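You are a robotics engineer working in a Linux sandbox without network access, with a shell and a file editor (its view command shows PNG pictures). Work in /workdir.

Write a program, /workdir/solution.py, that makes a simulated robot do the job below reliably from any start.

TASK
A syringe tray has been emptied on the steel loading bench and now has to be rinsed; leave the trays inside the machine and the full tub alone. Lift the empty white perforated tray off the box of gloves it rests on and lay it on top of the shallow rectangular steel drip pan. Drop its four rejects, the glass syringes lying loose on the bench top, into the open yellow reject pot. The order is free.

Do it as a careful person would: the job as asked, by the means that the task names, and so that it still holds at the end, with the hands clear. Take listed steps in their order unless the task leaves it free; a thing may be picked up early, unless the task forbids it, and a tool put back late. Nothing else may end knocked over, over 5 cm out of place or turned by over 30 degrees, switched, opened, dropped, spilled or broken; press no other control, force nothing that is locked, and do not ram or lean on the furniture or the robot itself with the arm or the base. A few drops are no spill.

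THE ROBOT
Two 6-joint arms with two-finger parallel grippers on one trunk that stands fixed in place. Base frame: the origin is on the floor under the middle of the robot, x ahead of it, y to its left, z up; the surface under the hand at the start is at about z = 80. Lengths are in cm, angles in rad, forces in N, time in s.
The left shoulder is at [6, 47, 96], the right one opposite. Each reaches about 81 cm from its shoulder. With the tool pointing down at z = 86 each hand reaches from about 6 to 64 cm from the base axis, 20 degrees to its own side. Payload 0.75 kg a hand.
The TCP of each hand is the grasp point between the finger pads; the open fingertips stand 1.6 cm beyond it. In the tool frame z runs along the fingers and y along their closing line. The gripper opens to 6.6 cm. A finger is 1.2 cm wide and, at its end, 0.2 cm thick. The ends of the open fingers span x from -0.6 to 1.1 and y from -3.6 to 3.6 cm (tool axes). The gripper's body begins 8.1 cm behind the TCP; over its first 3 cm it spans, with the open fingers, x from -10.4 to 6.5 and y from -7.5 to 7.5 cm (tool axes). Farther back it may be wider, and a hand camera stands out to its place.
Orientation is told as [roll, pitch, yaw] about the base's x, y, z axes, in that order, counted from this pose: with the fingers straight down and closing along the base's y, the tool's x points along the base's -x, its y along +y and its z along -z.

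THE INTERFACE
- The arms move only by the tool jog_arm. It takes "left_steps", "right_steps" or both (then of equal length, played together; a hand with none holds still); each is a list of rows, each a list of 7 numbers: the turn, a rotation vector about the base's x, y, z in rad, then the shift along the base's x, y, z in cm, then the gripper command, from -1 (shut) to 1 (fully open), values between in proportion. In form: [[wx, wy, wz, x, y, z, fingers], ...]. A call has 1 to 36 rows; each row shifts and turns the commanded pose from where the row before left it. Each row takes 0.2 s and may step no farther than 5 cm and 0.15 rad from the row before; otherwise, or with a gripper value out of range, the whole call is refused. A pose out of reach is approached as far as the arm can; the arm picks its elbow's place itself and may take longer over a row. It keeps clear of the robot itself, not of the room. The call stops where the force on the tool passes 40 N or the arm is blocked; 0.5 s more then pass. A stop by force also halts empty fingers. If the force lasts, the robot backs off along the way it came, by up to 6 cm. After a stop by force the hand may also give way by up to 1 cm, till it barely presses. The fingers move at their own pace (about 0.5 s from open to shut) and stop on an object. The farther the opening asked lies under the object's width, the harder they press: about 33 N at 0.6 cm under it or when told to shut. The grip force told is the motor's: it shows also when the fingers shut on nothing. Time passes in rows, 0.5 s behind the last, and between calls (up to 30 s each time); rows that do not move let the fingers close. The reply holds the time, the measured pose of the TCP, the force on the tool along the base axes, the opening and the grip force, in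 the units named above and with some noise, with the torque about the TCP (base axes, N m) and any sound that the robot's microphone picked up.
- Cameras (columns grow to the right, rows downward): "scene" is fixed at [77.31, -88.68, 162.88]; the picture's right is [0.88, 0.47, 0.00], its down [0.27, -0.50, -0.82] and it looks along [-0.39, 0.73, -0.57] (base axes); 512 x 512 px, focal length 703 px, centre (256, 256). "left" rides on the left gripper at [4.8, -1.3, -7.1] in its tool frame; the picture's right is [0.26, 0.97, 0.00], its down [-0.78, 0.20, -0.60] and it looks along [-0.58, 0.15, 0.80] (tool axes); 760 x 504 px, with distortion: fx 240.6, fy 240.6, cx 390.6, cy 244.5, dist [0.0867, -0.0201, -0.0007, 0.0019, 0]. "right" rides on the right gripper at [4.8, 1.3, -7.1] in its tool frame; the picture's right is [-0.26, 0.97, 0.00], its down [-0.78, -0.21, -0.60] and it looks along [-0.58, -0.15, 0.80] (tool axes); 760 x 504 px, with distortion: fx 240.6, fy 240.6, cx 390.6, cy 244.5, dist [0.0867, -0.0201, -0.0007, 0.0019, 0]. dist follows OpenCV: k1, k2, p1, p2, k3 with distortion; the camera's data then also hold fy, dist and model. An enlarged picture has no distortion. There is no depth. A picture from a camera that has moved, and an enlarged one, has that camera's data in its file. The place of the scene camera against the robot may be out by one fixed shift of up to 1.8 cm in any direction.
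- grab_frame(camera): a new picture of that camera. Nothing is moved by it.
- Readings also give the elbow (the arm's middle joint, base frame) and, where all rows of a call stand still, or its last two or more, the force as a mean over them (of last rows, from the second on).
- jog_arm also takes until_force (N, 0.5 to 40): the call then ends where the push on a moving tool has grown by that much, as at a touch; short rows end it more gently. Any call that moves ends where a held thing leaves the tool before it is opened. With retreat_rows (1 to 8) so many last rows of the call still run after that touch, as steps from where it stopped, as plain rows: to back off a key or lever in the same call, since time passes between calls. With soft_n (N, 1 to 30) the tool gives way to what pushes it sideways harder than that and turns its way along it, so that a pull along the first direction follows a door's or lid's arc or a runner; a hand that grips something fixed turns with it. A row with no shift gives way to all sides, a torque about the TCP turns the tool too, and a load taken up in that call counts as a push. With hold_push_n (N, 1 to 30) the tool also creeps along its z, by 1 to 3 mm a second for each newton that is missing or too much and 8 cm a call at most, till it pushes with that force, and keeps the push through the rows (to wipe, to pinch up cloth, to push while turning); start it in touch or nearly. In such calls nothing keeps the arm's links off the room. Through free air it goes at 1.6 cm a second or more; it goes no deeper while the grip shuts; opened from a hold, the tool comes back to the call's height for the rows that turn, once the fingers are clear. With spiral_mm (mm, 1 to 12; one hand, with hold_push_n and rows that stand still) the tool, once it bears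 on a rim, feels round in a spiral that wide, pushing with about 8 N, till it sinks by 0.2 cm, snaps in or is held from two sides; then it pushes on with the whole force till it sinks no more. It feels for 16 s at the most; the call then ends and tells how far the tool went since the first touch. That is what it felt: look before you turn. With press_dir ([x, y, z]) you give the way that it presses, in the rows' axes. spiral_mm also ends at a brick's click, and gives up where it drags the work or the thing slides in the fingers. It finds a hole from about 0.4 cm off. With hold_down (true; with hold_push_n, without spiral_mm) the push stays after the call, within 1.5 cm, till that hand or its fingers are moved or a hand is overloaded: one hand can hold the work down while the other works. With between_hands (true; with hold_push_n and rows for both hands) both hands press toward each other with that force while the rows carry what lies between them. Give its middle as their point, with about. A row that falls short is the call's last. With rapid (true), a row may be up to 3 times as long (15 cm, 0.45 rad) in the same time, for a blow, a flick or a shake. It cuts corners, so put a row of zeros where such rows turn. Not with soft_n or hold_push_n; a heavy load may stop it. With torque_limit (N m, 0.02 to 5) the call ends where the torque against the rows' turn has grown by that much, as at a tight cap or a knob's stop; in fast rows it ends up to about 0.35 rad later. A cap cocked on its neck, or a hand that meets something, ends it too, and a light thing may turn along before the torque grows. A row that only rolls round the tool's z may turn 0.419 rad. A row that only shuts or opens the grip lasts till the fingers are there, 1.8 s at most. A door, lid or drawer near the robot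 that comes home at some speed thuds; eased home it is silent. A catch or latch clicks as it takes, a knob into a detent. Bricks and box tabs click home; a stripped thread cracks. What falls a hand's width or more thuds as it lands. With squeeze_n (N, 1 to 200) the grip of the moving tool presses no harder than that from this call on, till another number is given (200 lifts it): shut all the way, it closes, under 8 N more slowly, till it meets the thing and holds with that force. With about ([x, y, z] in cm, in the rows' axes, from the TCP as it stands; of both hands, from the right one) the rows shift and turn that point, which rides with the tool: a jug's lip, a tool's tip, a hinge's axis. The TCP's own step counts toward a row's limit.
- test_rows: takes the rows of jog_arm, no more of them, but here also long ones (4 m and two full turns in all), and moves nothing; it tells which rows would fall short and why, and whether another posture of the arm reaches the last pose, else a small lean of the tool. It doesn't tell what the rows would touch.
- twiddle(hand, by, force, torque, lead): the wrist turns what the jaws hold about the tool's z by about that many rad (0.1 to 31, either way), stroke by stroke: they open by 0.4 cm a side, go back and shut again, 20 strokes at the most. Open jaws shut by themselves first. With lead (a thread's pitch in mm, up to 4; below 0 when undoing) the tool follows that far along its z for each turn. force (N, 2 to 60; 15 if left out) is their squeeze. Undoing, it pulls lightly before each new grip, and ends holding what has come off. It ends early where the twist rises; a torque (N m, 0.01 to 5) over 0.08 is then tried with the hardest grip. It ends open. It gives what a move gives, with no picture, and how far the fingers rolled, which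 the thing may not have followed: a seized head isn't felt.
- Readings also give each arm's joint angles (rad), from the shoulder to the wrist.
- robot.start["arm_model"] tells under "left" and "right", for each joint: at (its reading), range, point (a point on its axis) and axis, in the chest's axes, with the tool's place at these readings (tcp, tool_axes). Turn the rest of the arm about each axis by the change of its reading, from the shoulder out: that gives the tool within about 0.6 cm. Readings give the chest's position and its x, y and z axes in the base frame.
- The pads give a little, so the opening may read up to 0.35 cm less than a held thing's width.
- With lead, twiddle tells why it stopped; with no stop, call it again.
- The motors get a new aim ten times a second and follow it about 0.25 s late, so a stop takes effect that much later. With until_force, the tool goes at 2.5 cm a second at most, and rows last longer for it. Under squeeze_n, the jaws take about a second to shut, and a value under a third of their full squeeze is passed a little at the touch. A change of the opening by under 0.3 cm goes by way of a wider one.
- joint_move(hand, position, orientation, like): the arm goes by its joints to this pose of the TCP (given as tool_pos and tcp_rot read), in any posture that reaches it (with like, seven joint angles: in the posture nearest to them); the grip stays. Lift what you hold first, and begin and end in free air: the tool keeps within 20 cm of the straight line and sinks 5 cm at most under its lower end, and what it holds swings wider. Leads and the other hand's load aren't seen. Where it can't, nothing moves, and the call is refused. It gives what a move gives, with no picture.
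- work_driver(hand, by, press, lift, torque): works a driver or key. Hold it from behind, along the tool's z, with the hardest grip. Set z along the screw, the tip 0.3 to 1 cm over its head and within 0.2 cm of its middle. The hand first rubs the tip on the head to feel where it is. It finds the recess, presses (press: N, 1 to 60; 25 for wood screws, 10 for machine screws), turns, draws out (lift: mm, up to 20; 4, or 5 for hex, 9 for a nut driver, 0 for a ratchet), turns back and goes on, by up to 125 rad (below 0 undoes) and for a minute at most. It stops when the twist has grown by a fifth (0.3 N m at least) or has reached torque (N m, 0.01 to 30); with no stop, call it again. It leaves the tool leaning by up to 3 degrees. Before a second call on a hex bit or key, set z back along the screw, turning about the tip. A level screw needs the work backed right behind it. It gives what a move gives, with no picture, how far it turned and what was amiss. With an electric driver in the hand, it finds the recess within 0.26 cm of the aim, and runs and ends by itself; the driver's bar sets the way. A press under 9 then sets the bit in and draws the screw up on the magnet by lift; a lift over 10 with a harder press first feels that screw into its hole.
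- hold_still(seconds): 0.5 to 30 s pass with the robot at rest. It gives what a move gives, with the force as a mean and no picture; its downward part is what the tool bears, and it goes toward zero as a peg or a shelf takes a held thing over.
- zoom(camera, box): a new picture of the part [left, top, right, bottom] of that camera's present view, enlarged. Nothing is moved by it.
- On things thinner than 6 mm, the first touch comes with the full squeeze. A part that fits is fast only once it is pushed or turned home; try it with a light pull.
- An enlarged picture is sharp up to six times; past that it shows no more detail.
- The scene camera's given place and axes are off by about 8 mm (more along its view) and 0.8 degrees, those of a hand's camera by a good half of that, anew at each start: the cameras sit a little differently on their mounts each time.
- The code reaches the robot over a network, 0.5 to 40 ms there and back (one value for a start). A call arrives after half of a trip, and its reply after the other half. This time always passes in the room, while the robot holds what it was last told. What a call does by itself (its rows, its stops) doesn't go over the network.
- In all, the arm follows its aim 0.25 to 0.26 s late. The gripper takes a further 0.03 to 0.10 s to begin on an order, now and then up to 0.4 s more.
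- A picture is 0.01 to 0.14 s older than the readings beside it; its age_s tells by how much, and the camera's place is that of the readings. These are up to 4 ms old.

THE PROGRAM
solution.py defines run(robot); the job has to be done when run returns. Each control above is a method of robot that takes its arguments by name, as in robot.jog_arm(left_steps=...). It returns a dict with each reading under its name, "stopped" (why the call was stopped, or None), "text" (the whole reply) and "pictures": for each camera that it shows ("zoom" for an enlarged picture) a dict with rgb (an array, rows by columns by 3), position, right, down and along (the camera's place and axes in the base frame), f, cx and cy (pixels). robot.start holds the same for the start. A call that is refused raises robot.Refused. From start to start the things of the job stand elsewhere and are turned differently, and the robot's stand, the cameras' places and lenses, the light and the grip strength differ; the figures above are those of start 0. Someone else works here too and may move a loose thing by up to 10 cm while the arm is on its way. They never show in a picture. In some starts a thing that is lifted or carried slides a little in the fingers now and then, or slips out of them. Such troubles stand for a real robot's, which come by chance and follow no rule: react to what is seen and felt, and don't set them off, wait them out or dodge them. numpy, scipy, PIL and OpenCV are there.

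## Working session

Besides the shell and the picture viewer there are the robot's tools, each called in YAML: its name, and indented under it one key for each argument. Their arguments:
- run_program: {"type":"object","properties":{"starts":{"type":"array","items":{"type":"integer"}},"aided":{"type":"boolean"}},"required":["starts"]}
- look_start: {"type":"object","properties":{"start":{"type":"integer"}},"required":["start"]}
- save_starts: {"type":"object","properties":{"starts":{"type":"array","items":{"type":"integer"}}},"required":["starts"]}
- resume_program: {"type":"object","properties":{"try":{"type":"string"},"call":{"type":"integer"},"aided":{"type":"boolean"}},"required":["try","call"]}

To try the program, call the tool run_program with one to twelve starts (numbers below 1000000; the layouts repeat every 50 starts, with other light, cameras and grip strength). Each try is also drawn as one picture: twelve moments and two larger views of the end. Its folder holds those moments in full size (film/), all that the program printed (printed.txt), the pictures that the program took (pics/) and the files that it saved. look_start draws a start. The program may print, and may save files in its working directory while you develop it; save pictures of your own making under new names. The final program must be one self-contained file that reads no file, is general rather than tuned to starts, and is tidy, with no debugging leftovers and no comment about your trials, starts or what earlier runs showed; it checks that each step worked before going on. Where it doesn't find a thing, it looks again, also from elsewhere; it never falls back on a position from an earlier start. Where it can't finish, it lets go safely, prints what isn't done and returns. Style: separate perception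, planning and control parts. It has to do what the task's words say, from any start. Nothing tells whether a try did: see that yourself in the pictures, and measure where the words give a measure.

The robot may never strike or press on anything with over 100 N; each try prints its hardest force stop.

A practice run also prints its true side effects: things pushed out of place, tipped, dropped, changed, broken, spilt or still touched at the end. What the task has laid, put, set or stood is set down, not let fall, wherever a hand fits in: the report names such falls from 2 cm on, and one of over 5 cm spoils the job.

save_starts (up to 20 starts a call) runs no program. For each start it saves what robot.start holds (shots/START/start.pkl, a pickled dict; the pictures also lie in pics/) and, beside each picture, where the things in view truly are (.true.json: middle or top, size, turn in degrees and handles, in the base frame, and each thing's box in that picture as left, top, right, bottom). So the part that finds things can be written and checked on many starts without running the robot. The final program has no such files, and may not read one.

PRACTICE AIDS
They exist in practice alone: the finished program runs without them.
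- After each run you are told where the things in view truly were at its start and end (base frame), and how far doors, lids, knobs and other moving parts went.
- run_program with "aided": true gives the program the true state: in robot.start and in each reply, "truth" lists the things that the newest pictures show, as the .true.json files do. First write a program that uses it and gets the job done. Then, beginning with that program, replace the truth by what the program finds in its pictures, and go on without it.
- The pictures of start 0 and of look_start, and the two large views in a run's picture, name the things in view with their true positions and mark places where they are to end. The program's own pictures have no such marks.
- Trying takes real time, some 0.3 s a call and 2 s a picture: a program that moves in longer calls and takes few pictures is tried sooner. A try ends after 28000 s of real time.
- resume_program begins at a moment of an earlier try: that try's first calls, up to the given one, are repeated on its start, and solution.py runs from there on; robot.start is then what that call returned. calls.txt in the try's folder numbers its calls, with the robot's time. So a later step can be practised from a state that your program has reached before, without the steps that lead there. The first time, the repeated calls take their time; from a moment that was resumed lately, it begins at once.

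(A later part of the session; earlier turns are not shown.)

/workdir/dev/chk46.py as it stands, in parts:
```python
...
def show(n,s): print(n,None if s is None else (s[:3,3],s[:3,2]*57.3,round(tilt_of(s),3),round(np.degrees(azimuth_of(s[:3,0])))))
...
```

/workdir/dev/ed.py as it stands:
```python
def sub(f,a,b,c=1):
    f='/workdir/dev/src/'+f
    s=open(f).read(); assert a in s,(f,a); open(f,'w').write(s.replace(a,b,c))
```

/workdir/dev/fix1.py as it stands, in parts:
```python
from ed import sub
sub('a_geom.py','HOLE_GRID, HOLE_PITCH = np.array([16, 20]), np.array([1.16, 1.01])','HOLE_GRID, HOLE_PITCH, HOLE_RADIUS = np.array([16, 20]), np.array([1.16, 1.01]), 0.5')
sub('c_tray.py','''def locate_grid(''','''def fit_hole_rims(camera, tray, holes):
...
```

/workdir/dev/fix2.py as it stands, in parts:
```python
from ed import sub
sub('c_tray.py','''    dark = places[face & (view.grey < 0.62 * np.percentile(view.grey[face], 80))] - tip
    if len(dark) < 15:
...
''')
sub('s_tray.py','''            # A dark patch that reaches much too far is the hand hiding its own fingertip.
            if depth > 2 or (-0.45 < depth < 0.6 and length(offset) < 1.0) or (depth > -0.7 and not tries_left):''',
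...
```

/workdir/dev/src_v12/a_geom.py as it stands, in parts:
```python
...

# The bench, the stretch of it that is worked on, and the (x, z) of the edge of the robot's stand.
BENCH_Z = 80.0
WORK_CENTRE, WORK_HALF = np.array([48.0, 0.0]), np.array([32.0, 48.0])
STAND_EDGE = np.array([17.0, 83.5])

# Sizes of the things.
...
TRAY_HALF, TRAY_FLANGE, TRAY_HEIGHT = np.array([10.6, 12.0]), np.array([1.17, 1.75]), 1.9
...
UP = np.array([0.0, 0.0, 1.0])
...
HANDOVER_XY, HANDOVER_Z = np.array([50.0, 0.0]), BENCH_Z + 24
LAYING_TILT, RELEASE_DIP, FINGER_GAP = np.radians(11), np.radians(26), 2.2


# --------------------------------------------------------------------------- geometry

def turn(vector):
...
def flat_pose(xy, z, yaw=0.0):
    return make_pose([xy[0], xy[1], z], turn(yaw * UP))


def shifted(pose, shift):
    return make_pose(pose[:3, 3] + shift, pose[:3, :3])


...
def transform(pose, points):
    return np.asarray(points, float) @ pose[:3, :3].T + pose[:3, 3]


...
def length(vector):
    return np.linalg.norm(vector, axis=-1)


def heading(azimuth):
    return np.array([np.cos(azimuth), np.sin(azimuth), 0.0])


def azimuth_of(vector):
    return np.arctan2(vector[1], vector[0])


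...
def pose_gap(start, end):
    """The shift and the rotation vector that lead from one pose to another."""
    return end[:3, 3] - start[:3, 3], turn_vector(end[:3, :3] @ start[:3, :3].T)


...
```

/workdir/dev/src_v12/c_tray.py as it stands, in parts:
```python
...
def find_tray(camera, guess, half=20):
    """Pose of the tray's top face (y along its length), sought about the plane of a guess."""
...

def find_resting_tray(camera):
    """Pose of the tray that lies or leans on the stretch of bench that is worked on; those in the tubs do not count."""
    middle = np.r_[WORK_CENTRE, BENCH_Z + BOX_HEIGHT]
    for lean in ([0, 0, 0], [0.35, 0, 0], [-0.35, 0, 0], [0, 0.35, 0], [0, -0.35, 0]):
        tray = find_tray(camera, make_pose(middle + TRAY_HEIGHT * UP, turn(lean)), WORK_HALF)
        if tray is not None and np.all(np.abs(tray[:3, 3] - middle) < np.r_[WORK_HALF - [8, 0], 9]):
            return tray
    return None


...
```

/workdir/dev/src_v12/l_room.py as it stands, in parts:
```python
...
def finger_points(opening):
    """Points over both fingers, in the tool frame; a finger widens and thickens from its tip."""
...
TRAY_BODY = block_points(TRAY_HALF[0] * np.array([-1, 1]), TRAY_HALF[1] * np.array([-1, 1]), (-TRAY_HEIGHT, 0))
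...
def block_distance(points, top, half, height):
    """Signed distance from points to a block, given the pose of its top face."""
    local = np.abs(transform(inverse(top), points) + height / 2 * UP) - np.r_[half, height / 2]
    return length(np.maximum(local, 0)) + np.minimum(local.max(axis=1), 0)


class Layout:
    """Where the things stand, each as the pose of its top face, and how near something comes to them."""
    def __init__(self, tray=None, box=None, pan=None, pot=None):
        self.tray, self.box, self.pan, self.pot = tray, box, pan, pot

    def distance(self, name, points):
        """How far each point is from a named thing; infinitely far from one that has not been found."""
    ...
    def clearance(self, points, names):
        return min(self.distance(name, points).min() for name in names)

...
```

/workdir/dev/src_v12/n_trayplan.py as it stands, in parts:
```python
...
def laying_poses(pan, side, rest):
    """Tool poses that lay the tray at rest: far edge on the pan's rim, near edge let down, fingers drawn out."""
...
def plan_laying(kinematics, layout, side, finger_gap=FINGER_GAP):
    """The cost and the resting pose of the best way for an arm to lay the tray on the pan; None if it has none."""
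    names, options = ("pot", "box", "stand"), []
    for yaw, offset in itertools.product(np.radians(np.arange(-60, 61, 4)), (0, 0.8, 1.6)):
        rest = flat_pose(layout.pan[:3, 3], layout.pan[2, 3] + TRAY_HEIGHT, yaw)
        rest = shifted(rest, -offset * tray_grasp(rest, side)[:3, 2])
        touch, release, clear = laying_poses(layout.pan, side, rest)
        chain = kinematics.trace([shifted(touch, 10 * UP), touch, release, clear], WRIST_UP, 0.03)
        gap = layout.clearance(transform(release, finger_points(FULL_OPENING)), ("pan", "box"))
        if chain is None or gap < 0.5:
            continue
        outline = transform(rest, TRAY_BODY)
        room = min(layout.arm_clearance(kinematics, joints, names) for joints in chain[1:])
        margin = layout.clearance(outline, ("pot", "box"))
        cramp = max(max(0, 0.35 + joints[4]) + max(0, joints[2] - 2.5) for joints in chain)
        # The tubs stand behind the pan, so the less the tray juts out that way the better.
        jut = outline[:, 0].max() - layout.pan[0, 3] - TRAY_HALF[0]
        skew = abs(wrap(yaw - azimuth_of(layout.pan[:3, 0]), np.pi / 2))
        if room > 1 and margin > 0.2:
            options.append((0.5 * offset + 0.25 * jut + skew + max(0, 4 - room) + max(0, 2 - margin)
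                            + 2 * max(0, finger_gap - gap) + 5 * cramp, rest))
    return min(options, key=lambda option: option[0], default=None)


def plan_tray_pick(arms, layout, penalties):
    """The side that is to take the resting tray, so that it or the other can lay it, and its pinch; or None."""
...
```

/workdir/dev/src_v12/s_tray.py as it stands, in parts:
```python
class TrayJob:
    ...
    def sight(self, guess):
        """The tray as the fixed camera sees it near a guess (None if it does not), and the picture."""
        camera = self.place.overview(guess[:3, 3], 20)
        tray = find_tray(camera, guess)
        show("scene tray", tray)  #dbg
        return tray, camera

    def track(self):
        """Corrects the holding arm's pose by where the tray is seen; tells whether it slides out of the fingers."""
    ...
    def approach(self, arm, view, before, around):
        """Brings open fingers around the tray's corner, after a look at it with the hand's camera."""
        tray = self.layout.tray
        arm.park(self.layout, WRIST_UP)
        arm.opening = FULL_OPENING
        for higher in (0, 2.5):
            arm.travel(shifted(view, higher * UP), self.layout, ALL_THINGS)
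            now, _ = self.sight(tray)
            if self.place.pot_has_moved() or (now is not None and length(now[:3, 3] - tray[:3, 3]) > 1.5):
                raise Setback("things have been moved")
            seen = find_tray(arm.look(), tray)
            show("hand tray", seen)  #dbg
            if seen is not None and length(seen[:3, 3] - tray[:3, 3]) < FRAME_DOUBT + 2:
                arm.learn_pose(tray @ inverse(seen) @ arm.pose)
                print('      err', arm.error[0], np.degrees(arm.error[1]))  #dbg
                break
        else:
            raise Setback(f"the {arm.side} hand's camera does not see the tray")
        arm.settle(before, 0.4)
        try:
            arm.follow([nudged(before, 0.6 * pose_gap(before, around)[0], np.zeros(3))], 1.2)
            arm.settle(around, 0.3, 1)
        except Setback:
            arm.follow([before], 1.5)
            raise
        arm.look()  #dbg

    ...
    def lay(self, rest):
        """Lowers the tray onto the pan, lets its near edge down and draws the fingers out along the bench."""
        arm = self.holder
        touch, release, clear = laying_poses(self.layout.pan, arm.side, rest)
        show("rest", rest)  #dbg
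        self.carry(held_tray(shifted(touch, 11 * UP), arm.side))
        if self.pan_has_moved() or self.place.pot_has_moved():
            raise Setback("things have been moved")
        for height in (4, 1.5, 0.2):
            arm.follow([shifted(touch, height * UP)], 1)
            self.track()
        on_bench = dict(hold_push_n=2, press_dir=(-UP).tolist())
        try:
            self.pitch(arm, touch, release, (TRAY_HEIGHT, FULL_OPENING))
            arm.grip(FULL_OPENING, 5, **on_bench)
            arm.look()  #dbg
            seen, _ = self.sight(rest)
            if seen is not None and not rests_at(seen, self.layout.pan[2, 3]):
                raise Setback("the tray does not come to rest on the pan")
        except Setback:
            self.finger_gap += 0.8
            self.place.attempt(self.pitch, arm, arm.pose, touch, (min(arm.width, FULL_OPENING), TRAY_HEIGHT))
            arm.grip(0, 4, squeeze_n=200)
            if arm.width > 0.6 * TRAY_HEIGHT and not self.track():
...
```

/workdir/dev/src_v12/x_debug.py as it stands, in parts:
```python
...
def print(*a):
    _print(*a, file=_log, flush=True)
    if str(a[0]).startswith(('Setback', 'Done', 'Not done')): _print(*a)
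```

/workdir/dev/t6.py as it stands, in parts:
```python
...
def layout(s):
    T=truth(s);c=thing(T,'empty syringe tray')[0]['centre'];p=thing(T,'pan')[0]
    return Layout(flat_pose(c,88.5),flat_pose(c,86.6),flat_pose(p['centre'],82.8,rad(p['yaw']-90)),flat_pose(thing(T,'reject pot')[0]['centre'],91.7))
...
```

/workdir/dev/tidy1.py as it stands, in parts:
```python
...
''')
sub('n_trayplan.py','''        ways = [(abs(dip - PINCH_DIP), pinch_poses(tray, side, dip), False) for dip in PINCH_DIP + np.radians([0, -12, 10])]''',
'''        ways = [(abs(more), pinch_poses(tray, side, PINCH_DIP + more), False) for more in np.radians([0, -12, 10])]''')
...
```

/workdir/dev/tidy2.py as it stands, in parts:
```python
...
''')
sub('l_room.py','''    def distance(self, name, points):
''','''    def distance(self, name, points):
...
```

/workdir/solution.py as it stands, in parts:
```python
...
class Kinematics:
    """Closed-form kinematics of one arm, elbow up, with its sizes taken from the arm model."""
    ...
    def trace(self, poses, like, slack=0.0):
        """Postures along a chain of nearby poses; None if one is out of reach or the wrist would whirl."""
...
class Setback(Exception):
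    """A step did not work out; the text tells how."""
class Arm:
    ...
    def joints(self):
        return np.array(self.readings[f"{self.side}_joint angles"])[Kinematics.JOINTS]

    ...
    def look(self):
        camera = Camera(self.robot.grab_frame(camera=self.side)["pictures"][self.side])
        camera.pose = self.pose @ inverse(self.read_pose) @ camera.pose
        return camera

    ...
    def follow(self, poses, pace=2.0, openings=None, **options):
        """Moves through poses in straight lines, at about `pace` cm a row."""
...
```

```bash
cd /workdir/dev; cat > /tmp/e2.py <<'E'
from ed import sub
sub('a_geom.py', '''# The bench, the stretch of it that is worked on, and the (x, z) of the edge of the robot's stand.
''', '''# The bench, the stretch of it that is worked on, the (x, z) of the edge of the robot's stand, and the least x of the
# row of tubs at the back.
''')
sub('a_geom.py', '''STAND_EDGE = np.array([17.0, 83.5])
''', '''STAND_EDGE, TUBS_X = np.array([17.0, 83.5]), 69.0
''')
sub('c_tray.py', '''def find_resting_tray(camera):
''', '''def confirm_tray(camera, guess):
    """Pose of the tray if it is seen turned much as a guess has it; from aslant its grid may also fit crosswise."""
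    tray = find_tray(camera, guess)
    return tray if tray is not None and length(pose_gap(guess, tray)[1]) < 0.7 else None


def find_resting_tray(camera):
''')
sub('s_tray.py', '''        tray = find_tray(camera, guess)
        return tray, camera
''', '''        return confirm_tray(camera, guess), camera
''')
sub('s_tray.py', '''            seen = find_tray(arm.look(), tray)
''', '''            seen = confirm_tray(arm.look(), tray)
''')
sub('n_trayplan.py', '''        cramp = max(max(0, 0.35 + joints[4]) + max(0, joints[2] - 2.5) for joints in chain)
        # The tubs stand behind the pan, so the less the tray juts out that way the better.
        jut = outline[:, 0].max() - layout.pan[0, 3] - TRAY_HALF[0]
''', '''        cramp = max(max(0, 0.35 + joints[4]) + max(0, joints[2] - 2.5, 1.1 - joints[2]) for joints in chain)
        # The tubs stand behind the pan, so the less the tray juts out that way the better.
        far_edge = outline[:, 0].max()
        jut = 0.25 * (far_edge - layout.pan[0, 3] - TRAY_HALF[0]) + 4 * max(0, far_edge - layout.back_edge)
''')
sub('n_trayplan.py', '''0.5 * offset + 0.25 * jut + skew''', '''0.5 * offset + jut + skew''')
sub('l_room.py', '''        self.tray, self.box, self.pan, self.pot = tray, box, pan, pot
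''', '''        self.tray, self.box, self.pan, self.pot = tray, box, pan, pot
        self.back_edge = TUBS_X
''')
sub('s_tray.py', '''            arm.follow([shifted(touch, height * UP)], 1)
            self.track()
''', '''            arm.follow([shifted(touch, height * UP)], 1)
            self.track()
            if self.layout.tray[:3, 2] @ heading(azimuth_of(touch[:3, 2])) < 0.5 * LAYING_TILT:
                self.layout.back_edge = min(self.layout.back_edge, transform(rest, TRAY_BODY)[:, 0].max() - 3)
                arm.follow([shifted(arm.pose, (12 - height) * UP)], 1.2)
                raise Setback("the tray's far edge comes down on something")
''')
E
PYTHONPATH=. python3 /tmp/e2.py; ./build.sh final; cat > layeval.py <<'E'
import pickle,sys,json,glob,importlib.util,numpy as np
sys.dont_write_bytecode=True
def load(p):
    sp=importlib.util.spec_from_file_location('m',p); m=importlib.util.module_from_spec(sp); sp.loader.exec_module(m); return m
OLD,NEW=load('/workdir/dev/final_v12.py'),load('/workdir/solution.py')
from multiprocessing import Pool
def truth(s):
    names={}
    for f in glob.glob(f'/workdir/shots/{s}/pics/*.true.json'):
        d=json.load(open(f)); L=d if isinstance(d,list) else d.get('things',d)
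        for t in L: names[t['name']]=t
    return names
def ev(S,st,T,pan,pot):
    K={s:S.Kinematics(st['arm_model'][s],np.array(st['chest position'])) for s in('left','right')}
    tray=S.flat_pose(T,88.5); L=S.Layout(tray,S.flat_pose(T,86.6),S.flat_pose(pan[:2],82.8,np.radians(pan[2]-90)),S.flat_pose(pot,91.7))
    p=S.plan_tray_pick(K,L,{'left':0,'right':0})
    if p is None: return None
    plans={s:S.plan_laying(K[s],L,s) for s in K}
    costs={s:q[0]+(s!=p[0]) for s,q in plans.items() if q}
    s=min(costs,key=costs.get); rest=plans[s][1]
    touch,release,clear=S.laying_poses(L.pan,s,rest)
    ch=K[s].trace([S.shifted(touch,10*S.UP),touch,release,clear],S.WRIST_UP,0.03)
    gap=L.clearance(S.transform(release,S.finger_points(6.6)),("pan","box"))
    o=S.transform(rest,S.TRAY_BODY)
    tub=min(S.block_distance(o,S.flat_pose([T[0]+18.7+12,T[1]-23-24],95),np.array([12,31]),20))
    return p[0][0]+s[0],round(np.degrees(S.azimuth_of(rest[:3,0]))),round(S.length(rest[:2,3]-L.pan[:2,3]),1),round(gap,1),round(tub,1),round(min(j[2] for j in ch),2),round(L.clearance(o,("pot","box")),1)
def one(a):
    s,pan=a
    st=pickle.load(open(f'/workdir/shots/{s}/start.pkl','rb')); t=truth(s)
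    T=t['empty syringe tray']['centre']; 
    if pan is None: pan=t['steel drip pan']['centre'][:2]+[t['steel drip pan']['yaw']]
    else: pan=[pan[0]+T[0]-52,pan[1]+T[1]-23,pan[2]]
    pot=t['reject pot']['centre']
    return s,np.round([pan[0]-T[0]+52,pan[1]-T[1]+23,pan[2]],1).tolist(),T[0],ev(OLD,st,T,pan,pot),ev(NEW,st,T,pan,pot)
if __name__=='__main__':
    if len(sys.argv)>1:
        rng=np.random.default_rng(1); jobs=[(int(rng.integers(50)),[rng.uniform(55,60.5),rng.uniform(-20,3),rng.uniform(0,180)]) for _ in range(int(sys.argv[1]))]
    else: jobs=[(s,None) for s in range(50)]
    print('start pan boxx | arms yaw offset gap tub elbow margin')
    with Pool(8) as p:
        for s,pan,T,a,b in p.map(one,jobs):
            f=lambda r: 'None' if r is None else ' '.join(map(str,r))
            if a!=b or a is None or a[4]<2.5: print(s,pan,T,'|',f(a),'|','same' if a==b else f(b))
E
time python3 layeval.py
```

```text
1697 ../solution.py
start pan boxx | arms yaw offset gap tub elbow margin
3 [55.2, -17.8, 48.0] 57.0 | ll 16 0.0 2.8 2.0 1.22 20.2 | same
4 [55.2, -7.5, -82.0] 57.0 | ll 36 0.0 2.3 -0.1 1.1 8.5 | same
17 [56.4, -9.7, 78.0] 52.0 | lr 12 1.6 2.4 2.2 2.04 9.1 | same
21 [59.5, 3.6, 102.0] 52.0 | lr 0 1.6 1.9 1.7 1.77 2.5 | same
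29 [59.3, 4.1, 96.0] 52.0 | lr -8 1.6 2.2 1.4 1.92 0.5 | same
31 [58.7, -13.4, -4.0] 57.0 | ll 24 1.6 2.3 -1.1 0.99 14.4 | same
43 [53.6, -19.5, -91.0] 52.0 | lr -60 0.0 2.8 1.4 2.14 18.3 | same
46 [59.3, -16.1, -96.0] 52.0 | ll 28 1.6 3.9 -2.1 0.83 16.9 | sameTraceback (most recent call last):
  File "/tmp/e2.py", line 18, in <module>
    sub('s_tray.py', '''        tray = find_tray(camera, guess)
    ~~~^^^^^^^^^^^^^^^^^^^^^^^^^^^^^^^^^^^^^^^^^^^^^^^^^^^^^^^^
            return tray, camera
            ^^^^^^^^^^^^^^^^^^^
    ''', '''        return confirm_tray(camera, guess), camera
    ^^^^^^^^^^^^^^^^^^^^^^^^^^^^^^^^^^^^^^^^^^^^^^^^^^^^^^^^^^
    ''')
    ^^^^
  File "/workdir/dev/ed.py", line 3, in sub
    s=open(f).read(); assert a in s,(f,a); open(f,'w').write(s.replace(a,b,c))
                             ^^^^^^
AssertionError: ('/workdir/dev/src/s_tray.py', '        tray = find_tray(camera, guess)\n        return tray, camera\n')

real	1m51.762s
user	3m34.323s
sys	0m0.419s
```

```bash
cd /workdir/dev; grep -n "def sight" -A7 src/s_tray.py; grep -n "for height in (4" -A4 src/s_tray.py; nproc
```

```text
56:    def sight(self, guess):
57-        """The tray as the fixed camera sees it near a guess (None if it does not), and the picture."""
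58-        camera = self.place.overview(guess[:3, 3], 20)
59-        tray = find_tray(camera, guess)
60-        show("scene tray", tray)  #dbg
61-        return tray, camera
62-
63-    def track(self):
213:        for height in (4, 1.5, 0.2):
214-            arm.follow([shifted(touch, height * UP)], 1)
215-            self.track()
216-        on_bench = dict(hold_push_n=2, press_dir=(-UP).tolist())
217-        try:
2
```

```bash
cd /workdir/dev; cat > /tmp/e3.py <<'E'
from ed import sub
sub('s_tray.py', '''        tray = find_tray(camera, guess)
        show("scene tray", tray)  #dbg
        return tray, camera
''', '''        show("scene tray", confirm_tray(camera, guess))  #dbg
        return confirm_tray(camera, guess), camera
''')
sub('s_tray.py', '''            seen = find_tray(arm.look(), tray)
''', '''            seen = confirm_tray(arm.look(), tray)
''')
sub('n_trayplan.py', '''        cramp = max(max(0, 0.35 + joints[4]) + max(0, joints[2] - 2.5) for joints in chain)
        # The tubs stand behind the pan, so the less the tray juts out that way the better.
        jut = outline[:, 0].max() - layout.pan[0, 3] - TRAY_HALF[0]
''', '''        cramp = max(max(0, 0.35 + joints[4]) + max(0, joints[2] - 2.5, 1.1 - joints[2]) for joints in chain)
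        # The tubs stand behind the pan, so the less the tray juts out that way the better.
        far_edge = outline[:, 0].max()
        jut = 0.25 * (far_edge - layout.pan[0, 3] - TRAY_HALF[0]) + 4 * max(0, far_edge - layout.back_edge)
''')
sub('n_trayplan.py', '''0.5 * offset + 0.25 * jut + skew''', '''0.5 * offset + jut + skew''')
sub('l_room.py', '''        self.tray, self.box, self.pan, self.pot = tray, box, pan, pot
''', '''        self.tray, self.box, self.pan, self.pot = tray, box, pan, pot
        self.back_edge = TUBS_X
''')
sub('s_tray.py', '''            arm.follow([shifted(touch, height * UP)], 1)
            self.track()
''', '''            arm.follow([shifted(touch, height * UP)], 1)
            self.track()
            if self.layout.tray[:3, 2] @ heading(azimuth_of(touch[:3, 2])) < 0.5 * LAYING_TILT:
                self.layout.back_edge = min(self.layout.back_edge, transform(rest, TRAY_BODY)[:, 0].max() - 3)
                arm.follow([shifted(arm.pose, (12 - height) * UP)], 1.2)
                raise Setback("the tray's far edge comes down on something")
''')
E
PYTHONPATH=. python3 /tmp/e3.py && ./build.sh final && sed -i 's/Pool(8)/Pool(2)/' layeval.py && OMP_NUM_THREADS=1 python3 layeval.py
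```

```text
1702 ../solution.py
start pan boxx | arms yaw offset gap tub elbow margin
3 [55.2, -17.8, 48.0] 57.0 | ll 16 0.0 2.8 2.0 1.22 20.2 | lr 0 1.6 3.2 6.0 2.09 23.9
4 [55.2, -7.5, -82.0] 57.0 | ll 36 0.0 2.3 -0.1 1.1 8.5 | lr 0 1.6 1.3 6.0 2.01 13.6
12 [51.5, -18.7, 135.0] 57.0 | ll 20 1.6 2.5 6.5 1.31 19.9 | lr 0 0.0 3.1 8.6 2.18 22.5
17 [56.4, -9.7, 78.0] 52.0 | lr 12 1.6 2.4 2.2 2.04 9.1 | same
21 [59.5, 3.6, 102.0] 52.0 | lr 0 1.6 1.9 1.7 1.77 2.5 | same
27 [55.9, -19.3, -72.0] 57.0 | lr -4 0.8 2.5 4.0 2.09 13.4 | lr 0 1.6 2.7 5.3 2.08 13.6
29 [59.3, 4.1, 96.0] 52.0 | lr -8 1.6 2.2 1.4 1.92 0.5 | lr 0 1.6 1.0 1.9 1.9 2.0
31 [58.7, -13.4, -4.0] 57.0 | ll 24 1.6 2.3 -1.1 0.99 14.4 | lr 0 1.6 1.5 2.5 1.96 19.5
43 [53.6, -19.5, -91.0] 52.0 | lr -60 0.0 2.8 1.4 2.14 18.3 | lr 20 1.6 2.1 3.6 2.02 16.3
46 [59.3, -16.1, -96.0] 52.0 | ll 28 1.6 3.9 -2.1 0.83 16.9 | lr 4 1.6 0.9 1.0 2.1 20.3
```

```bash
cd /workdir/dev; cat > /tmp/e4.py <<'E'
from ed import sub
sub('n_trayplan.py', '''(0, 0.8, 1.6)):''', '''(0, 0.8, 1.6, 2.4)):''')
sub('n_trayplan.py', '''0.5 * offset + jut + skew''', '''0.35 * offset ** 2 + jut + skew''')
E
PYTHONPATH=. python3 /tmp/e4.py && ./build.sh final && OMP_NUM_THREADS=1 python3 layeval.py;  OMP_NUM_THREADS=1 python3 layeval.py 50
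```

```text
1702 ../solution.py
start pan boxx | arms yaw offset gap tub elbow margin
1 [44.0, -13.1, 15.0] 52.0 | lr 40 0.0 2.4 10.9 1.98 14.0 | lr 32 0.8 2.5 11.5 2.17 15.0
3 [55.2, -17.8, 48.0] 57.0 | ll 16 0.0 2.8 2.0 1.22 20.2 | lr 0 2.4 3.8 6.5 2.12 24.5
4 [55.2, -7.5, -82.0] 57.0 | ll 36 0.0 2.3 -0.1 1.1 8.5 | lr 0 2.4 1.9 6.5 2.04 14.2
5 [52.6, -13.7, -174.0] 52.0 | lr 28 0.0 2.2 3.1 1.9 15.0 | lr 20 0.8 2.2 4.3 2.08 16.3
7 [44.5, -5.1, 51.0] 52.0 | lr 20 1.6 2.5 12.7 2.36 8.6 | lr 12 0.8 2.2 13.7 2.45 8.8
10 [46.7, -12.9, 178.0] 52.0 | lr 20 0.0 2.2 9.9 2.22 13.8 | lr 16 0.8 2.6 10.8 2.29 14.0
12 [51.5, -18.7, 135.0] 57.0 | ll 20 1.6 2.5 6.5 1.31 19.9 | lr 0 0.0 3.1 8.6 2.18 22.5
17 [56.4, -9.7, 78.0] 52.0 | lr 12 1.6 2.4 2.2 2.04 9.1 | same
19 [51.3, -6.6, -99.0] 52.0 | rr 12 1.6 2.1 7.3 2.19 11.0 | rr 24 0.8 2.2 5.1 1.98 9.0
20 [49.8, 0.0, -91.0] 52.0 | lr 20 1.6 2.1 7.4 2.02 3.5 | lr 32 0.8 2.2 5.7 1.78 1.9
21 [59.5, 3.6, 102.0] 52.0 | lr 0 1.6 1.9 1.7 1.77 2.5 | same
27 [55.9, -19.3, -72.0] 57.0 | lr -4 0.8 2.5 4.0 2.09 13.4 | lr 0 2.4 3.4 5.8 2.11 13.7
28 [55.7, 1.5, 62.0] 52.0 | lr 0 1.6 2.7 5.5 1.96 4.6 | lr 4 0.8 2.1 4.1 1.91 3.5
29 [59.3, 4.1, 96.0] 52.0 | lr -8 1.6 2.2 1.4 1.92 0.5 | lr -4 2.4 2.3 2.2 1.95 1.8
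31 [58.7, -13.4, -4.0] 57.0 | ll 24 1.6 2.3 -1.1 0.99 14.4 | lr 0 2.4 2.2 3.0 1.98 20.1
32 [46.8, -14.6, 78.0] 52.0 | lr 16 1.6 2.7 11.1 2.38 18.5 | lr 20 0.8 2.1 10.1 2.3 17.3
33 [47.7, -5.7, -85.0] 52.0 | lr 28 1.6 2.3 8.4 2.05 8.6 | lr 40 0.8 2.2 7.2 1.78 7.4
38 [48.3, -15.2, 128.0] 52.0 | lr 12 0.0 2.1 9.5 2.3 18.2 | lr 16 0.8 2.5 9.2 2.27 18.4
39 [44.9, -14.3, 135.0] 52.0 | lr 16 0.0 2.3 12.3 2.36 12.6 | lr 20 0.8 2.8 12.0 2.32 13.6
41 [50.9, -9.9, 87.0] 52.0 | lr 20 1.6 2.3 6.3 2.15 13.4 | lr 32 0.8 2.2 4.6 1.89 11.8
43 [53.6, -19.5, -91.0] 52.0 | lr -60 0.0 2.8 1.4 2.14 18.3 | lr 32 0.8 2.2 1.9 1.7 17.7
44 [52.9, -15.3, 9.0] 52.0 | lr 32 0.0 2.3 2.5 1.8 16.3 | lr 24 0.8 2.3 3.5 1.98 15.7
45 [52.5, -8.8, 38.0] 52.0 | lr 8 1.6 2.4 6.9 2.29 8.3 | lr 0 0.8 2.1 8.1 2.36 8.5
46 [59.3, -16.1, -96.0] 52.0 | ll 28 1.6 3.9 -2.1 0.83 16.9 | lr 0 2.4 1.0 2.4 2.18 20.2
start pan boxx | arms yaw offset gap tub elbow margin
23 [60.2, -16.7, 170.8] 52.0 | lr 0 1.6 2.3 0.9 2.13 22.8 | lr 0 2.4 3.0 1.5 2.15 23.4
25 [56.7, -10.3, 149.0] 57.0 | lr 0 0.0 2.8 3.4 1.93 13.3 | lr 0 2.4 4.3 5.0 2.02 13.3
12 [58.0, -19.4, 135.6] 57.0 | ll 16 1.6 2.8 0.5 1.12 21.0 | lr 0 2.4 4.4 3.7 2.02 26.1
20 [58.0, -12.4, 141.9] 52.0 | lr 0 0.0 3.0 2.1 2.11 17.3 | same
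6 [57.5, -16.9, 72.6] 57.0 | rr 4 1.6 2.2 2.8 2.0 22.6 | rr 0 2.4 2.5 4.2 2.09 23.6
3 [57.7, 2.6, 173.1] 57.0 | lr 8 0.8 2.3 1.3 1.42 2.1 | lr 0 2.4 2.6 4.0 1.56 4.1
14 [59.0, -7.6, 49.8] 52.0 | ll 36 0.8 2.1 -3.1 1.18 8.3 | lr 0 0.8 2.4 1.6 2.02 13.1
36 [60.3, -8.1, 20.9] 52.0 | lr -8 1.6 2.3 -0.6 2.07 12.7 | lr 0 2.4 2.3 1.4 2.04 12.0
8 [58.4, -2.1, 110.3] 52.0 | rr 0 0.8 2.3 2.2 2.04 7.6 | same
38 [55.2, -7.8, 82.7] 52.0 | ll 56 0.0 2.5 -0.4 0.85 9.2 | lr -24 1.6 2.6 2.4 2.0 10.1
10 [56.4, -0.7, 91.7] 52.0 | ll 60 0.0 2.8 -1.4 1.19 2.4 | lr -12 1.6 2.2 2.8 1.82 4.6
27 [58.8, -1.9, 34.5] 57.0 | lr 0 1.6 2.7 2.4 1.62 8.0 | lr 0 2.4 3.5 2.9 1.66 8.6
40 [59.4, -15.6, 14.7] 52.0 | lr 36 0.0 2.1 -4.3 1.35 16.6 | lr -4 2.4 2.0 1.6 2.22 16.6
10 [59.7, 0.2, 84.9] 52.0 | ll 60 0.0 2.4 -4.0 1.15 1.6 | lr 0 2.4 0.9 2.0 1.75 6.5
42 [56.5, -19.8, 116.2] 52.0 | lr 0 0.0 2.1 3.6 2.2 21.7 | lr 0 0.8 2.9 4.1 2.22 22.0
12 [59.6, -13.5, 38.7] 57.0 | ll 24 0.8 2.2 -2.7 1.21 14.8 | lr 0 2.4 3.7 2.1 1.88 20.2
35 [58.5, -1.5, 173.5] 57.0 | lr 8 0.8 2.2 0.5 1.51 6.2 | lr 0 2.4 2.6 3.2 1.66 8.2
44 [57.7, 0.6, 76.1] 52.0 | lr 8 1.6 2.2 1.8 1.86 4.7 | same
7 [58.2, -19.4, 121.2] 52.0 | rr 0 0.0 2.5 1.9 2.19 24.3 | same
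22 [59.5, 0.4, 118.9] 52.0 | lr 0 0.0 2.3 0.6 1.79 4.5 | lr 0 1.6 3.8 1.6 1.86 5.7
38 [59.0, -5.0, 77.6] 52.0 | ll 56 0.0 2.2 -4.2 0.97 6.4 | lr 4 2.4 2.4 1.8 1.89 11.4
19 [59.8, -5.5, 145.8] 52.0 | rr 0 0.0 2.9 0.3 1.92 10.4 | rr 0 2.4 4.3 1.9 2.02 12.2
13 [58.0, -15.5, 179.3] 52.0 | lr 8 1.6 2.2 1.4 2.04 20.6 | lr 4 2.4 2.3 2.8 2.12 20.7
17 [56.3, -14.1, 13.2] 52.0 | lr 36 0.0 2.3 -1.3 1.52 14.7 | lr -16 1.6 2.4 2.2 2.33 13.2
44 [59.2, -3.9, 23.2] 52.0 | lr -4 1.6 2.2 1.2 2.0 9.3 | lr 0 1.6 1.8 2.0 1.97 10.0
12 [57.1, -10.3, 119.7] 57.0 | lr 0 0.0 2.4 3.0 1.83 15.2 | lr 0 2.4 4.1 4.6 1.93 17.0
28 [58.2, -0.7, 130.8] 52.0 | lr 0 0.0 3.0 1.9 1.86 5.6 | same
5 [56.7, -6.7, 174.9] 52.0 | lr 4 1.6 2.3 3.5 2.16 12.4 | lr 8 0.8 2.1 2.3 2.08 11.2
44 [59.4, -2.5, 107.5] 52.0 | lr -4 0.8 2.4 0.6 1.92 7.3 | lr 0 1.6 2.7 1.8 1.94 8.6
38 [60.0, -4.1, 90.1] 52.0 | ll 60 0.0 2.7 -5.0 0.8 5.9 | lr 0 2.4 0.9 1.6 1.86 10.8
3 [57.8, -1.9, 53.1] 57.0 | ll 44 1.6 2.3 -1.4 1.46 2.7 | lr 0 2.4 3.7 3.9 1.7 8.6
44 [57.9, -16.6, 173.7] 52.0 | lr 8 0.8 2.2 1.1 2.08 17.5 | lr 4 1.6 2.4 2.4 2.16 17.5
40 [59.0, -15.7, 70.6] 52.0 | lr 4 1.6 2.3 1.2 2.11 16.6 | lr 0 1.6 2.0 2.1 2.16 16.4
6 [56.3, -0.7, 70.2] 57.0 | rr 4 1.6 2.4 4.0 1.89 6.3 | rr 0 2.4 2.7 5.4 1.96 7.4
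48 [58.4, -4.0, 93.9] 52.0 | lr -16 0.8 2.2 -0.6 1.98 6.9 | lr -8 2.4 2.6 1.9 2.07 9.1
48 [56.7, -10.9, 169.4] 52.0 | lr 0 1.6 2.5 4.5 2.19 13.2 | lr 4 0.8 2.2 3.1 2.12 13.1
48 [60.4, -2.6, 64.8] 52.0 | lr 0 1.6 2.5 0.7 1.9 8.7 | lr 0 2.4 3.2 1.3 1.93 9.3
10 [58.5, -11.2, 68.7] 52.0 | ll 44 0.0 2.4 -3.8 0.98 12.1 | lr 0 1.6 2.1 2.6 2.05 15.6
```

```bash
cd /workdir/dev; cat > /tmp/e5.py <<'E'
from ed import sub
sub('n_trayplan.py', '''0.35 * offset ** 2 + jut + skew''', '''max(0.5 * offset, 2 * offset - 2.4) + jut + skew''')
E
PYTHONPATH=. python3 /tmp/e5.py && ./build.sh final && OMP_NUM_THREADS=1 python3 layeval.py; grep -n "^def plan_laying" -A27 ../solution.py; cp ../solution.py final_v13.py; sed -e 's/83.5\]), 69.0/83.5]), 100.0/' -e 's/joints\[2\] - 2.5, 1.1 - joints\[2\])/joints[2] - 2.5)/' -e 's/(0, 0.8, 1.6, 2.4)/(0, 0.8, 1.6)/' final_v13.py > ../solution.py; diff final_v13.py ../solution.py
```

```text
1702 ../solution.py
start pan boxx | arms yaw offset gap tub elbow margin
3 [55.2, -17.8, 48.0] 57.0 | ll 16 0.0 2.8 2.0 1.22 20.2 | lr 0 2.4 3.8 6.5 2.12 24.5
4 [55.2, -7.5, -82.0] 57.0 | ll 36 0.0 2.3 -0.1 1.1 8.5 | lr 0 2.4 1.9 6.5 2.04 14.2
12 [51.5, -18.7, 135.0] 57.0 | ll 20 1.6 2.5 6.5 1.31 19.9 | lr 0 0.0 3.1 8.6 2.18 22.5
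17 [56.4, -9.7, 78.0] 52.0 | lr 12 1.6 2.4 2.2 2.04 9.1 | same
21 [59.5, 3.6, 102.0] 52.0 | lr 0 1.6 1.9 1.7 1.77 2.5 | same
27 [55.9, -19.3, -72.0] 57.0 | lr -4 0.8 2.5 4.0 2.09 13.4 | lr 0 2.4 3.4 5.8 2.11 13.7
29 [59.3, 4.1, 96.0] 52.0 | lr -8 1.6 2.2 1.4 1.92 0.5 | lr -4 2.4 2.3 2.2 1.95 1.8
31 [58.7, -13.4, -4.0] 57.0 | ll 24 1.6 2.3 -1.1 0.99 14.4 | lr 0 2.4 2.2 3.0 1.98 20.1
43 [53.6, -19.5, -91.0] 52.0 | lr -60 0.0 2.8 1.4 2.14 18.3 | lr 20 1.6 2.1 3.6 2.02 16.3
46 [59.3, -16.1, -96.0] 52.0 | ll 28 1.6 3.9 -2.1 0.83 16.9 | lr 0 2.4 1.0 2.4 2.18 20.2
968:def plan_laying(kinematics, layout, side, finger_gap=FINGER_GAP):
969-    """The cost and the resting pose of the best way for an arm to lay the tray on the pan; None if it has none."""
970-    names, options = ("pot", "box", "stand"), []
971-    for yaw, offset in itertools.product(np.radians(np.arange(-60, 61, 4)), (0, 0.8, 1.6, 2.4)):
972-        rest = flat_pose(layout.pan[:3, 3], layout.pan[2, 3] + TRAY_HEIGHT, yaw)
973-        rest = shifted(rest, -offset * tray_grasp(rest, side)[:3, 2])
974-        touch, release, clear = laying_poses(layout.pan, side, rest)
975-        chain = kinematics.trace([shifted(touch, 10 * UP), touch, release, clear], WRIST_UP, 0.03)
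976-        gap = layout.clearance(transform(release, finger_points(FULL_OPENING)), ("pan", "box"))
977-        if chain is None or gap < 0.5:
978-            continue
979-        outline = transform(rest, TRAY_BODY)
980-        room = min(layout.arm_clearance(kinematics, joints, names) for joints in chain[1:])
981-        margin = layout.clearance(outline, ("pot", "box"))
982-        cramp = max(max(0, 0.35 + joints[4]) + max(0, joints[2] - 2.5, 1.1 - joints[2]) for joints in chain)
983-        # The tubs stand behind the pan, so the less the tray juts out that way the better.
984-        far_edge = outline[:, 0].max()
985-        jut = 0.25 * (far_edge - layout.pan[0, 3] - TRAY_HALF[0]) + 4 * max(0, far_edge - layout.back_edge)
986-        skew = abs(wrap(yaw - azimuth_of(layout.pan[:3, 0]), np.pi / 2))
987-        if room > 1 and margin > 0.2:
988-            options.append((max(0.5 * offset, 2 * offset - 2.4) + jut + skew + max(0, 4 - room) + max(0, 2 - margin)
989-                            + 2 * max(0, finger_gap - gap) + 5 * cramp, rest))
990-    return min(options, key=lambda option: option[0], default=None)
991-
992-
993-def plan_tray_pick(arms, layout, penalties):
994-    """The side that is to take the resting tray, so that it or the other can lay it, and its pinch; or None."""
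995-    pinches = {side: plan_pinch(kinematics, layout, side) for side, kinematics in arms.items()}
19c19
< STAND_EDGE, TUBS_X = np.array([17.0, 83.5]), 69.0
---
> STAND_EDGE, TUBS_X = np.array([17.0, 83.5]), 100.0
971c971
<     for yaw, offset in itertools.product(np.radians(np.arange(-60, 61, 4)), (0, 0.8, 1.6, 2.4)):
---
>     for yaw, offset in itertools.product(np.radians(np.arange(-60, 61, 4)), (0, 0.8, 1.6)):
982c982
<         cramp = max(max(0, 0.35 + joints[4]) + max(0, joints[2] - 2.5, 1.1 - joints[2]) for joints in chain)
---
>         cramp = max(max(0, 0.35 + joints[4]) + max(0, joints[2] - 2.5) for joints in chain)
```

run_program:
  starts: [46,3046]

```text
start 46: the program ran to its end; ended at 290 s after 175 calls; force stops 0; side effects: none; picture: runs/038_start46/film.png
truly, at the start (base frame, cm): empty syringe tray middle [52.0, 23.0, 87.5], turned -90.0 degrees; steel drip pan middle [59.3, -16.1, 81.4], turned -96.0 degrees; sound sample syringe middle [25.9, -3.0, 80.5], turned -90.0 degrees; reject pot middle [31.7, 14.6, 85.9], turned -61.0 degrees; sound sample syringe middle [25.9, -8.0, 80.5], turned -90.0 degrees; sound sample syringe middle [25.9, -13.0, 80.5], turned -90.0 degrees; cracked sample syringe middle [25.9, -18.0, 80.5], turned -90.0 degrees; tip cap middle [22.5, -13.0, 80.4], turned -90.0 degrees; tip cap middle [22.5, -8.0, 80.4], turned -90.0 degrees; tip cap middle [22.5, -18.0, 80.4], turned -90.0 degrees; tip cap middle [22.5, -3.0, 80.4], turned -90.0 degrees; magnifying glass middle [51.5, 69.5, 80.9], turned -85.0 degrees; sponge middle [51.0, 50.0, 81.6]; batch card middle [63.0, 72.0, 80.0], turned -86.0 degrees; wiping cloth middle [57.8, 91.8, 80.1]; right bench drawer middle [37.8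, -19.8, 67.3], slid to 0.0 (shut 0.0, open 34.0)
truly, at the end (base frame, cm): empty syringe tray middle [58.7, -17.3, 83.7], turned -82.0 degrees; steel drip pan middle [59.3, -16.1, 81.4], turned -96.0 degrees; reject pot middle [31.7, 14.7, 85.9], turned -61.0 degrees; sponge middle [51.0, 50.0, 81.6]; magnifying glass middle [51.5, 69.5, 80.9], turned -85.0 degrees
truly, parts that move: right bench drawer slides from 0 (shut) to 340 (open) mm: 0 at the start, 0 to 0 on the way, 0 at the end; tare button slides from 0 (shut) to 2 (open) mm: -0 at the start, -0 to -0 on the way, -0 at the end
Setback: the tray's far edge comes down on something
Done.

start 3046: the program ran to its end; ended at 289 s after 181 calls; force stops 0; side effects: none; picture: runs/038_start3046/film.png
truly, at the start (base frame, cm): empty syringe tray middle [52.0, 23.0, 87.5], turned -90.0 degrees; steel drip pan middle [59.3, -16.1, 81.4], turned -96.0 degrees; sound sample syringe middle [25.9, -3.0, 80.5], turned -90.0 degrees; reject pot middle [31.7, 14.6, 85.9], turned -61.0 degrees; sound sample syringe middle [25.9, -8.0, 80.5], turned -90.0 degrees; sound sample syringe middle [25.9, -13.0, 80.5], turned -90.0 degrees; cracked sample syringe middle [25.9, -18.0, 80.5], turned -90.0 degrees; tip cap middle [22.5, -18.0, 80.4], turned -90.0 degrees; tip cap middle [22.5, -13.0, 80.4], turned -90.0 degrees; magnifying glass middle [51.5, 69.5, 80.9], turned -85.0 degrees; sponge middle [51.0, 50.0, 81.6]; batch card middle [63.0, 72.0, 80.0], turned -86.0 degrees; wiping cloth middle [57.8, 91.8, 80.1]
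truly, at the end (base frame, cm): empty syringe tray middle [58.9, -17.1, 83.7], turned -87.0 degrees; steel drip pan middle [59.3, -16.1, 81.4], turned -96.0 degrees; reject pot middle [31.7, 14.7, 85.9], turned -61.0 degrees; sponge middle [51.0, 50.0, 81.6]; magnifying glass middle [51.5, 69.5, 80.9], turned -85.0 degrees
truly, parts that move: tare button slides from 0 (shut) to 2 (open) mm: -0 at the start, -0 to -0 on the way, -0 at the end; right bench drawer slides from 0 (shut) to 340 (open) mm: 0 at the start, 0 to 0 on the way, 0 at the end
Setback: the tray's far edge comes down on something
Done.
```

```bash
cd /workdir/dev; cat > /tmp/e6.py <<'E'
from ed import sub
sub('n_trayplan.py', '''(0, 0.8, 1.6, 2.4)):''', '''LAYING_OFFSETS):''')
sub('n_trayplan.py', '''max(0.5 * offset, 2 * offset - 2.4) + jut + skew''', '''LAYING_OFFSETS[offset] + jut + skew''')
sub('a_geom.py', '''LAYING_TILT, RELEASE_DIP, FINGER_GAP = np.radians(11), np.radians(26), 2.2
''', '''LAYING_TILT, RELEASE_DIP, FINGER_GAP = np.radians(11), np.radians(26), 2.2

# How far from the pan's middle the tray may be laid, toward the hand, and what that costs in planning.
LAYING_OFFSETS = {0.0: 0.0, 0.8: 0.4, 1.6: 0.8, 2.4: 2.4}
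''')
E
PYTHONPATH=. python3 /tmp/e6.py && ./build.sh final; cp ../solution.py final_v13.py; rm -rf src_v13; cp -r src src_v13; diff final_v12.py final_v13.py; python3 unused.py; awk 'length>120' ../solution.py | wc -l
```

```text
1705 ../solution.py
15c15,16
< # The bench, the stretch of it that is worked on, and the (x, z) of the edge of the robot's stand.
---
> # The bench, the stretch of it that is worked on, the (x, z) of the edge of the robot's stand, and the least x of the
> # row of tubs at the back.
18c19
< STAND_EDGE = np.array([17.0, 83.5])
---
> STAND_EDGE, TUBS_X = np.array([17.0, 83.5]), 69.0
49a51,53
> # How far from the pan's middle the tray may be laid, toward the hand, and what that costs in planning.
> LAYING_OFFSETS = {0.0: 0.0, 0.8: 0.4, 1.6: 0.8, 2.4: 2.4}
> 
363a368,373
> def confirm_tray(camera, guess):
>     """Pose of the tray if it is seen turned much as a guess has it; from aslant its grid may also fit crosswise."""
>     tray = find_tray(camera, guess)
>     return tray if tray is not None and length(pose_gap(guess, tray)[1]) < 0.7 else None
> 
> 
743a754
>         self.back_edge = TUBS_X
963c974
<     for yaw, offset in itertools.product(np.radians(np.arange(-60, 61, 4)), (0, 0.8, 1.6)):
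---
>     for yaw, offset in itertools.product(np.radians(np.arange(-60, 61, 4)), LAYING_OFFSETS):
974c985
<         cramp = max(max(0, 0.35 + joints[4]) + max(0, joints[2] - 2.5) for joints in chain)
---
>         cramp = max(max(0, 0.35 + joints[4]) + max(0, joints[2] - 2.5, 1.1 - joints[2]) for joints in chain)
976c987,988
<         jut = outline[:, 0].max() - layout.pan[0, 3] - TRAY_HALF[0]
---
>         far_edge = outline[:, 0].max()
>         jut = 0.25 * (far_edge - layout.pan[0, 3] - TRAY_HALF[0]) + 4 * max(0, far_edge - layout.back_edge)
979c991
<             options.append((0.5 * offset + 0.25 * jut + skew + max(0, 4 - room) + max(0, 2 - margin)
---
>             options.append((LAYING_OFFSETS[offset] + jut + skew + max(0, 4 - room) + max(0, 2 - margin)
1486,1487c1498
<         tray = find_tray(camera, guess)
<         return tray, camera
---
>         return confirm_tray(camera, guess), camera
1514c1525
<             seen = find_tray(arm.look(), tray)
---
>             seen = confirm_tray(arm.look(), tray)
1633a1645,1648
>             if self.layout.tray[:3, 2] @ heading(azimuth_of(touch[:3, 2])) < 0.5 * LAYING_TILT:
>                 self.layout.back_edge = min(self.layout.back_edge, transform(rest, TRAY_BODY)[:, 0].max() - 3)
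>                 arm.follow([shifted(arm.pose, (12 - height) * UP)], 1.2)
>                 raise Setback("the tray's far edge comes down on something")
never loaded: ['_']
undefined: set()
no docstring: ['__init__', '__init__', '__init__', '__init__', '__init__', '__init__', '__init__']
0
```

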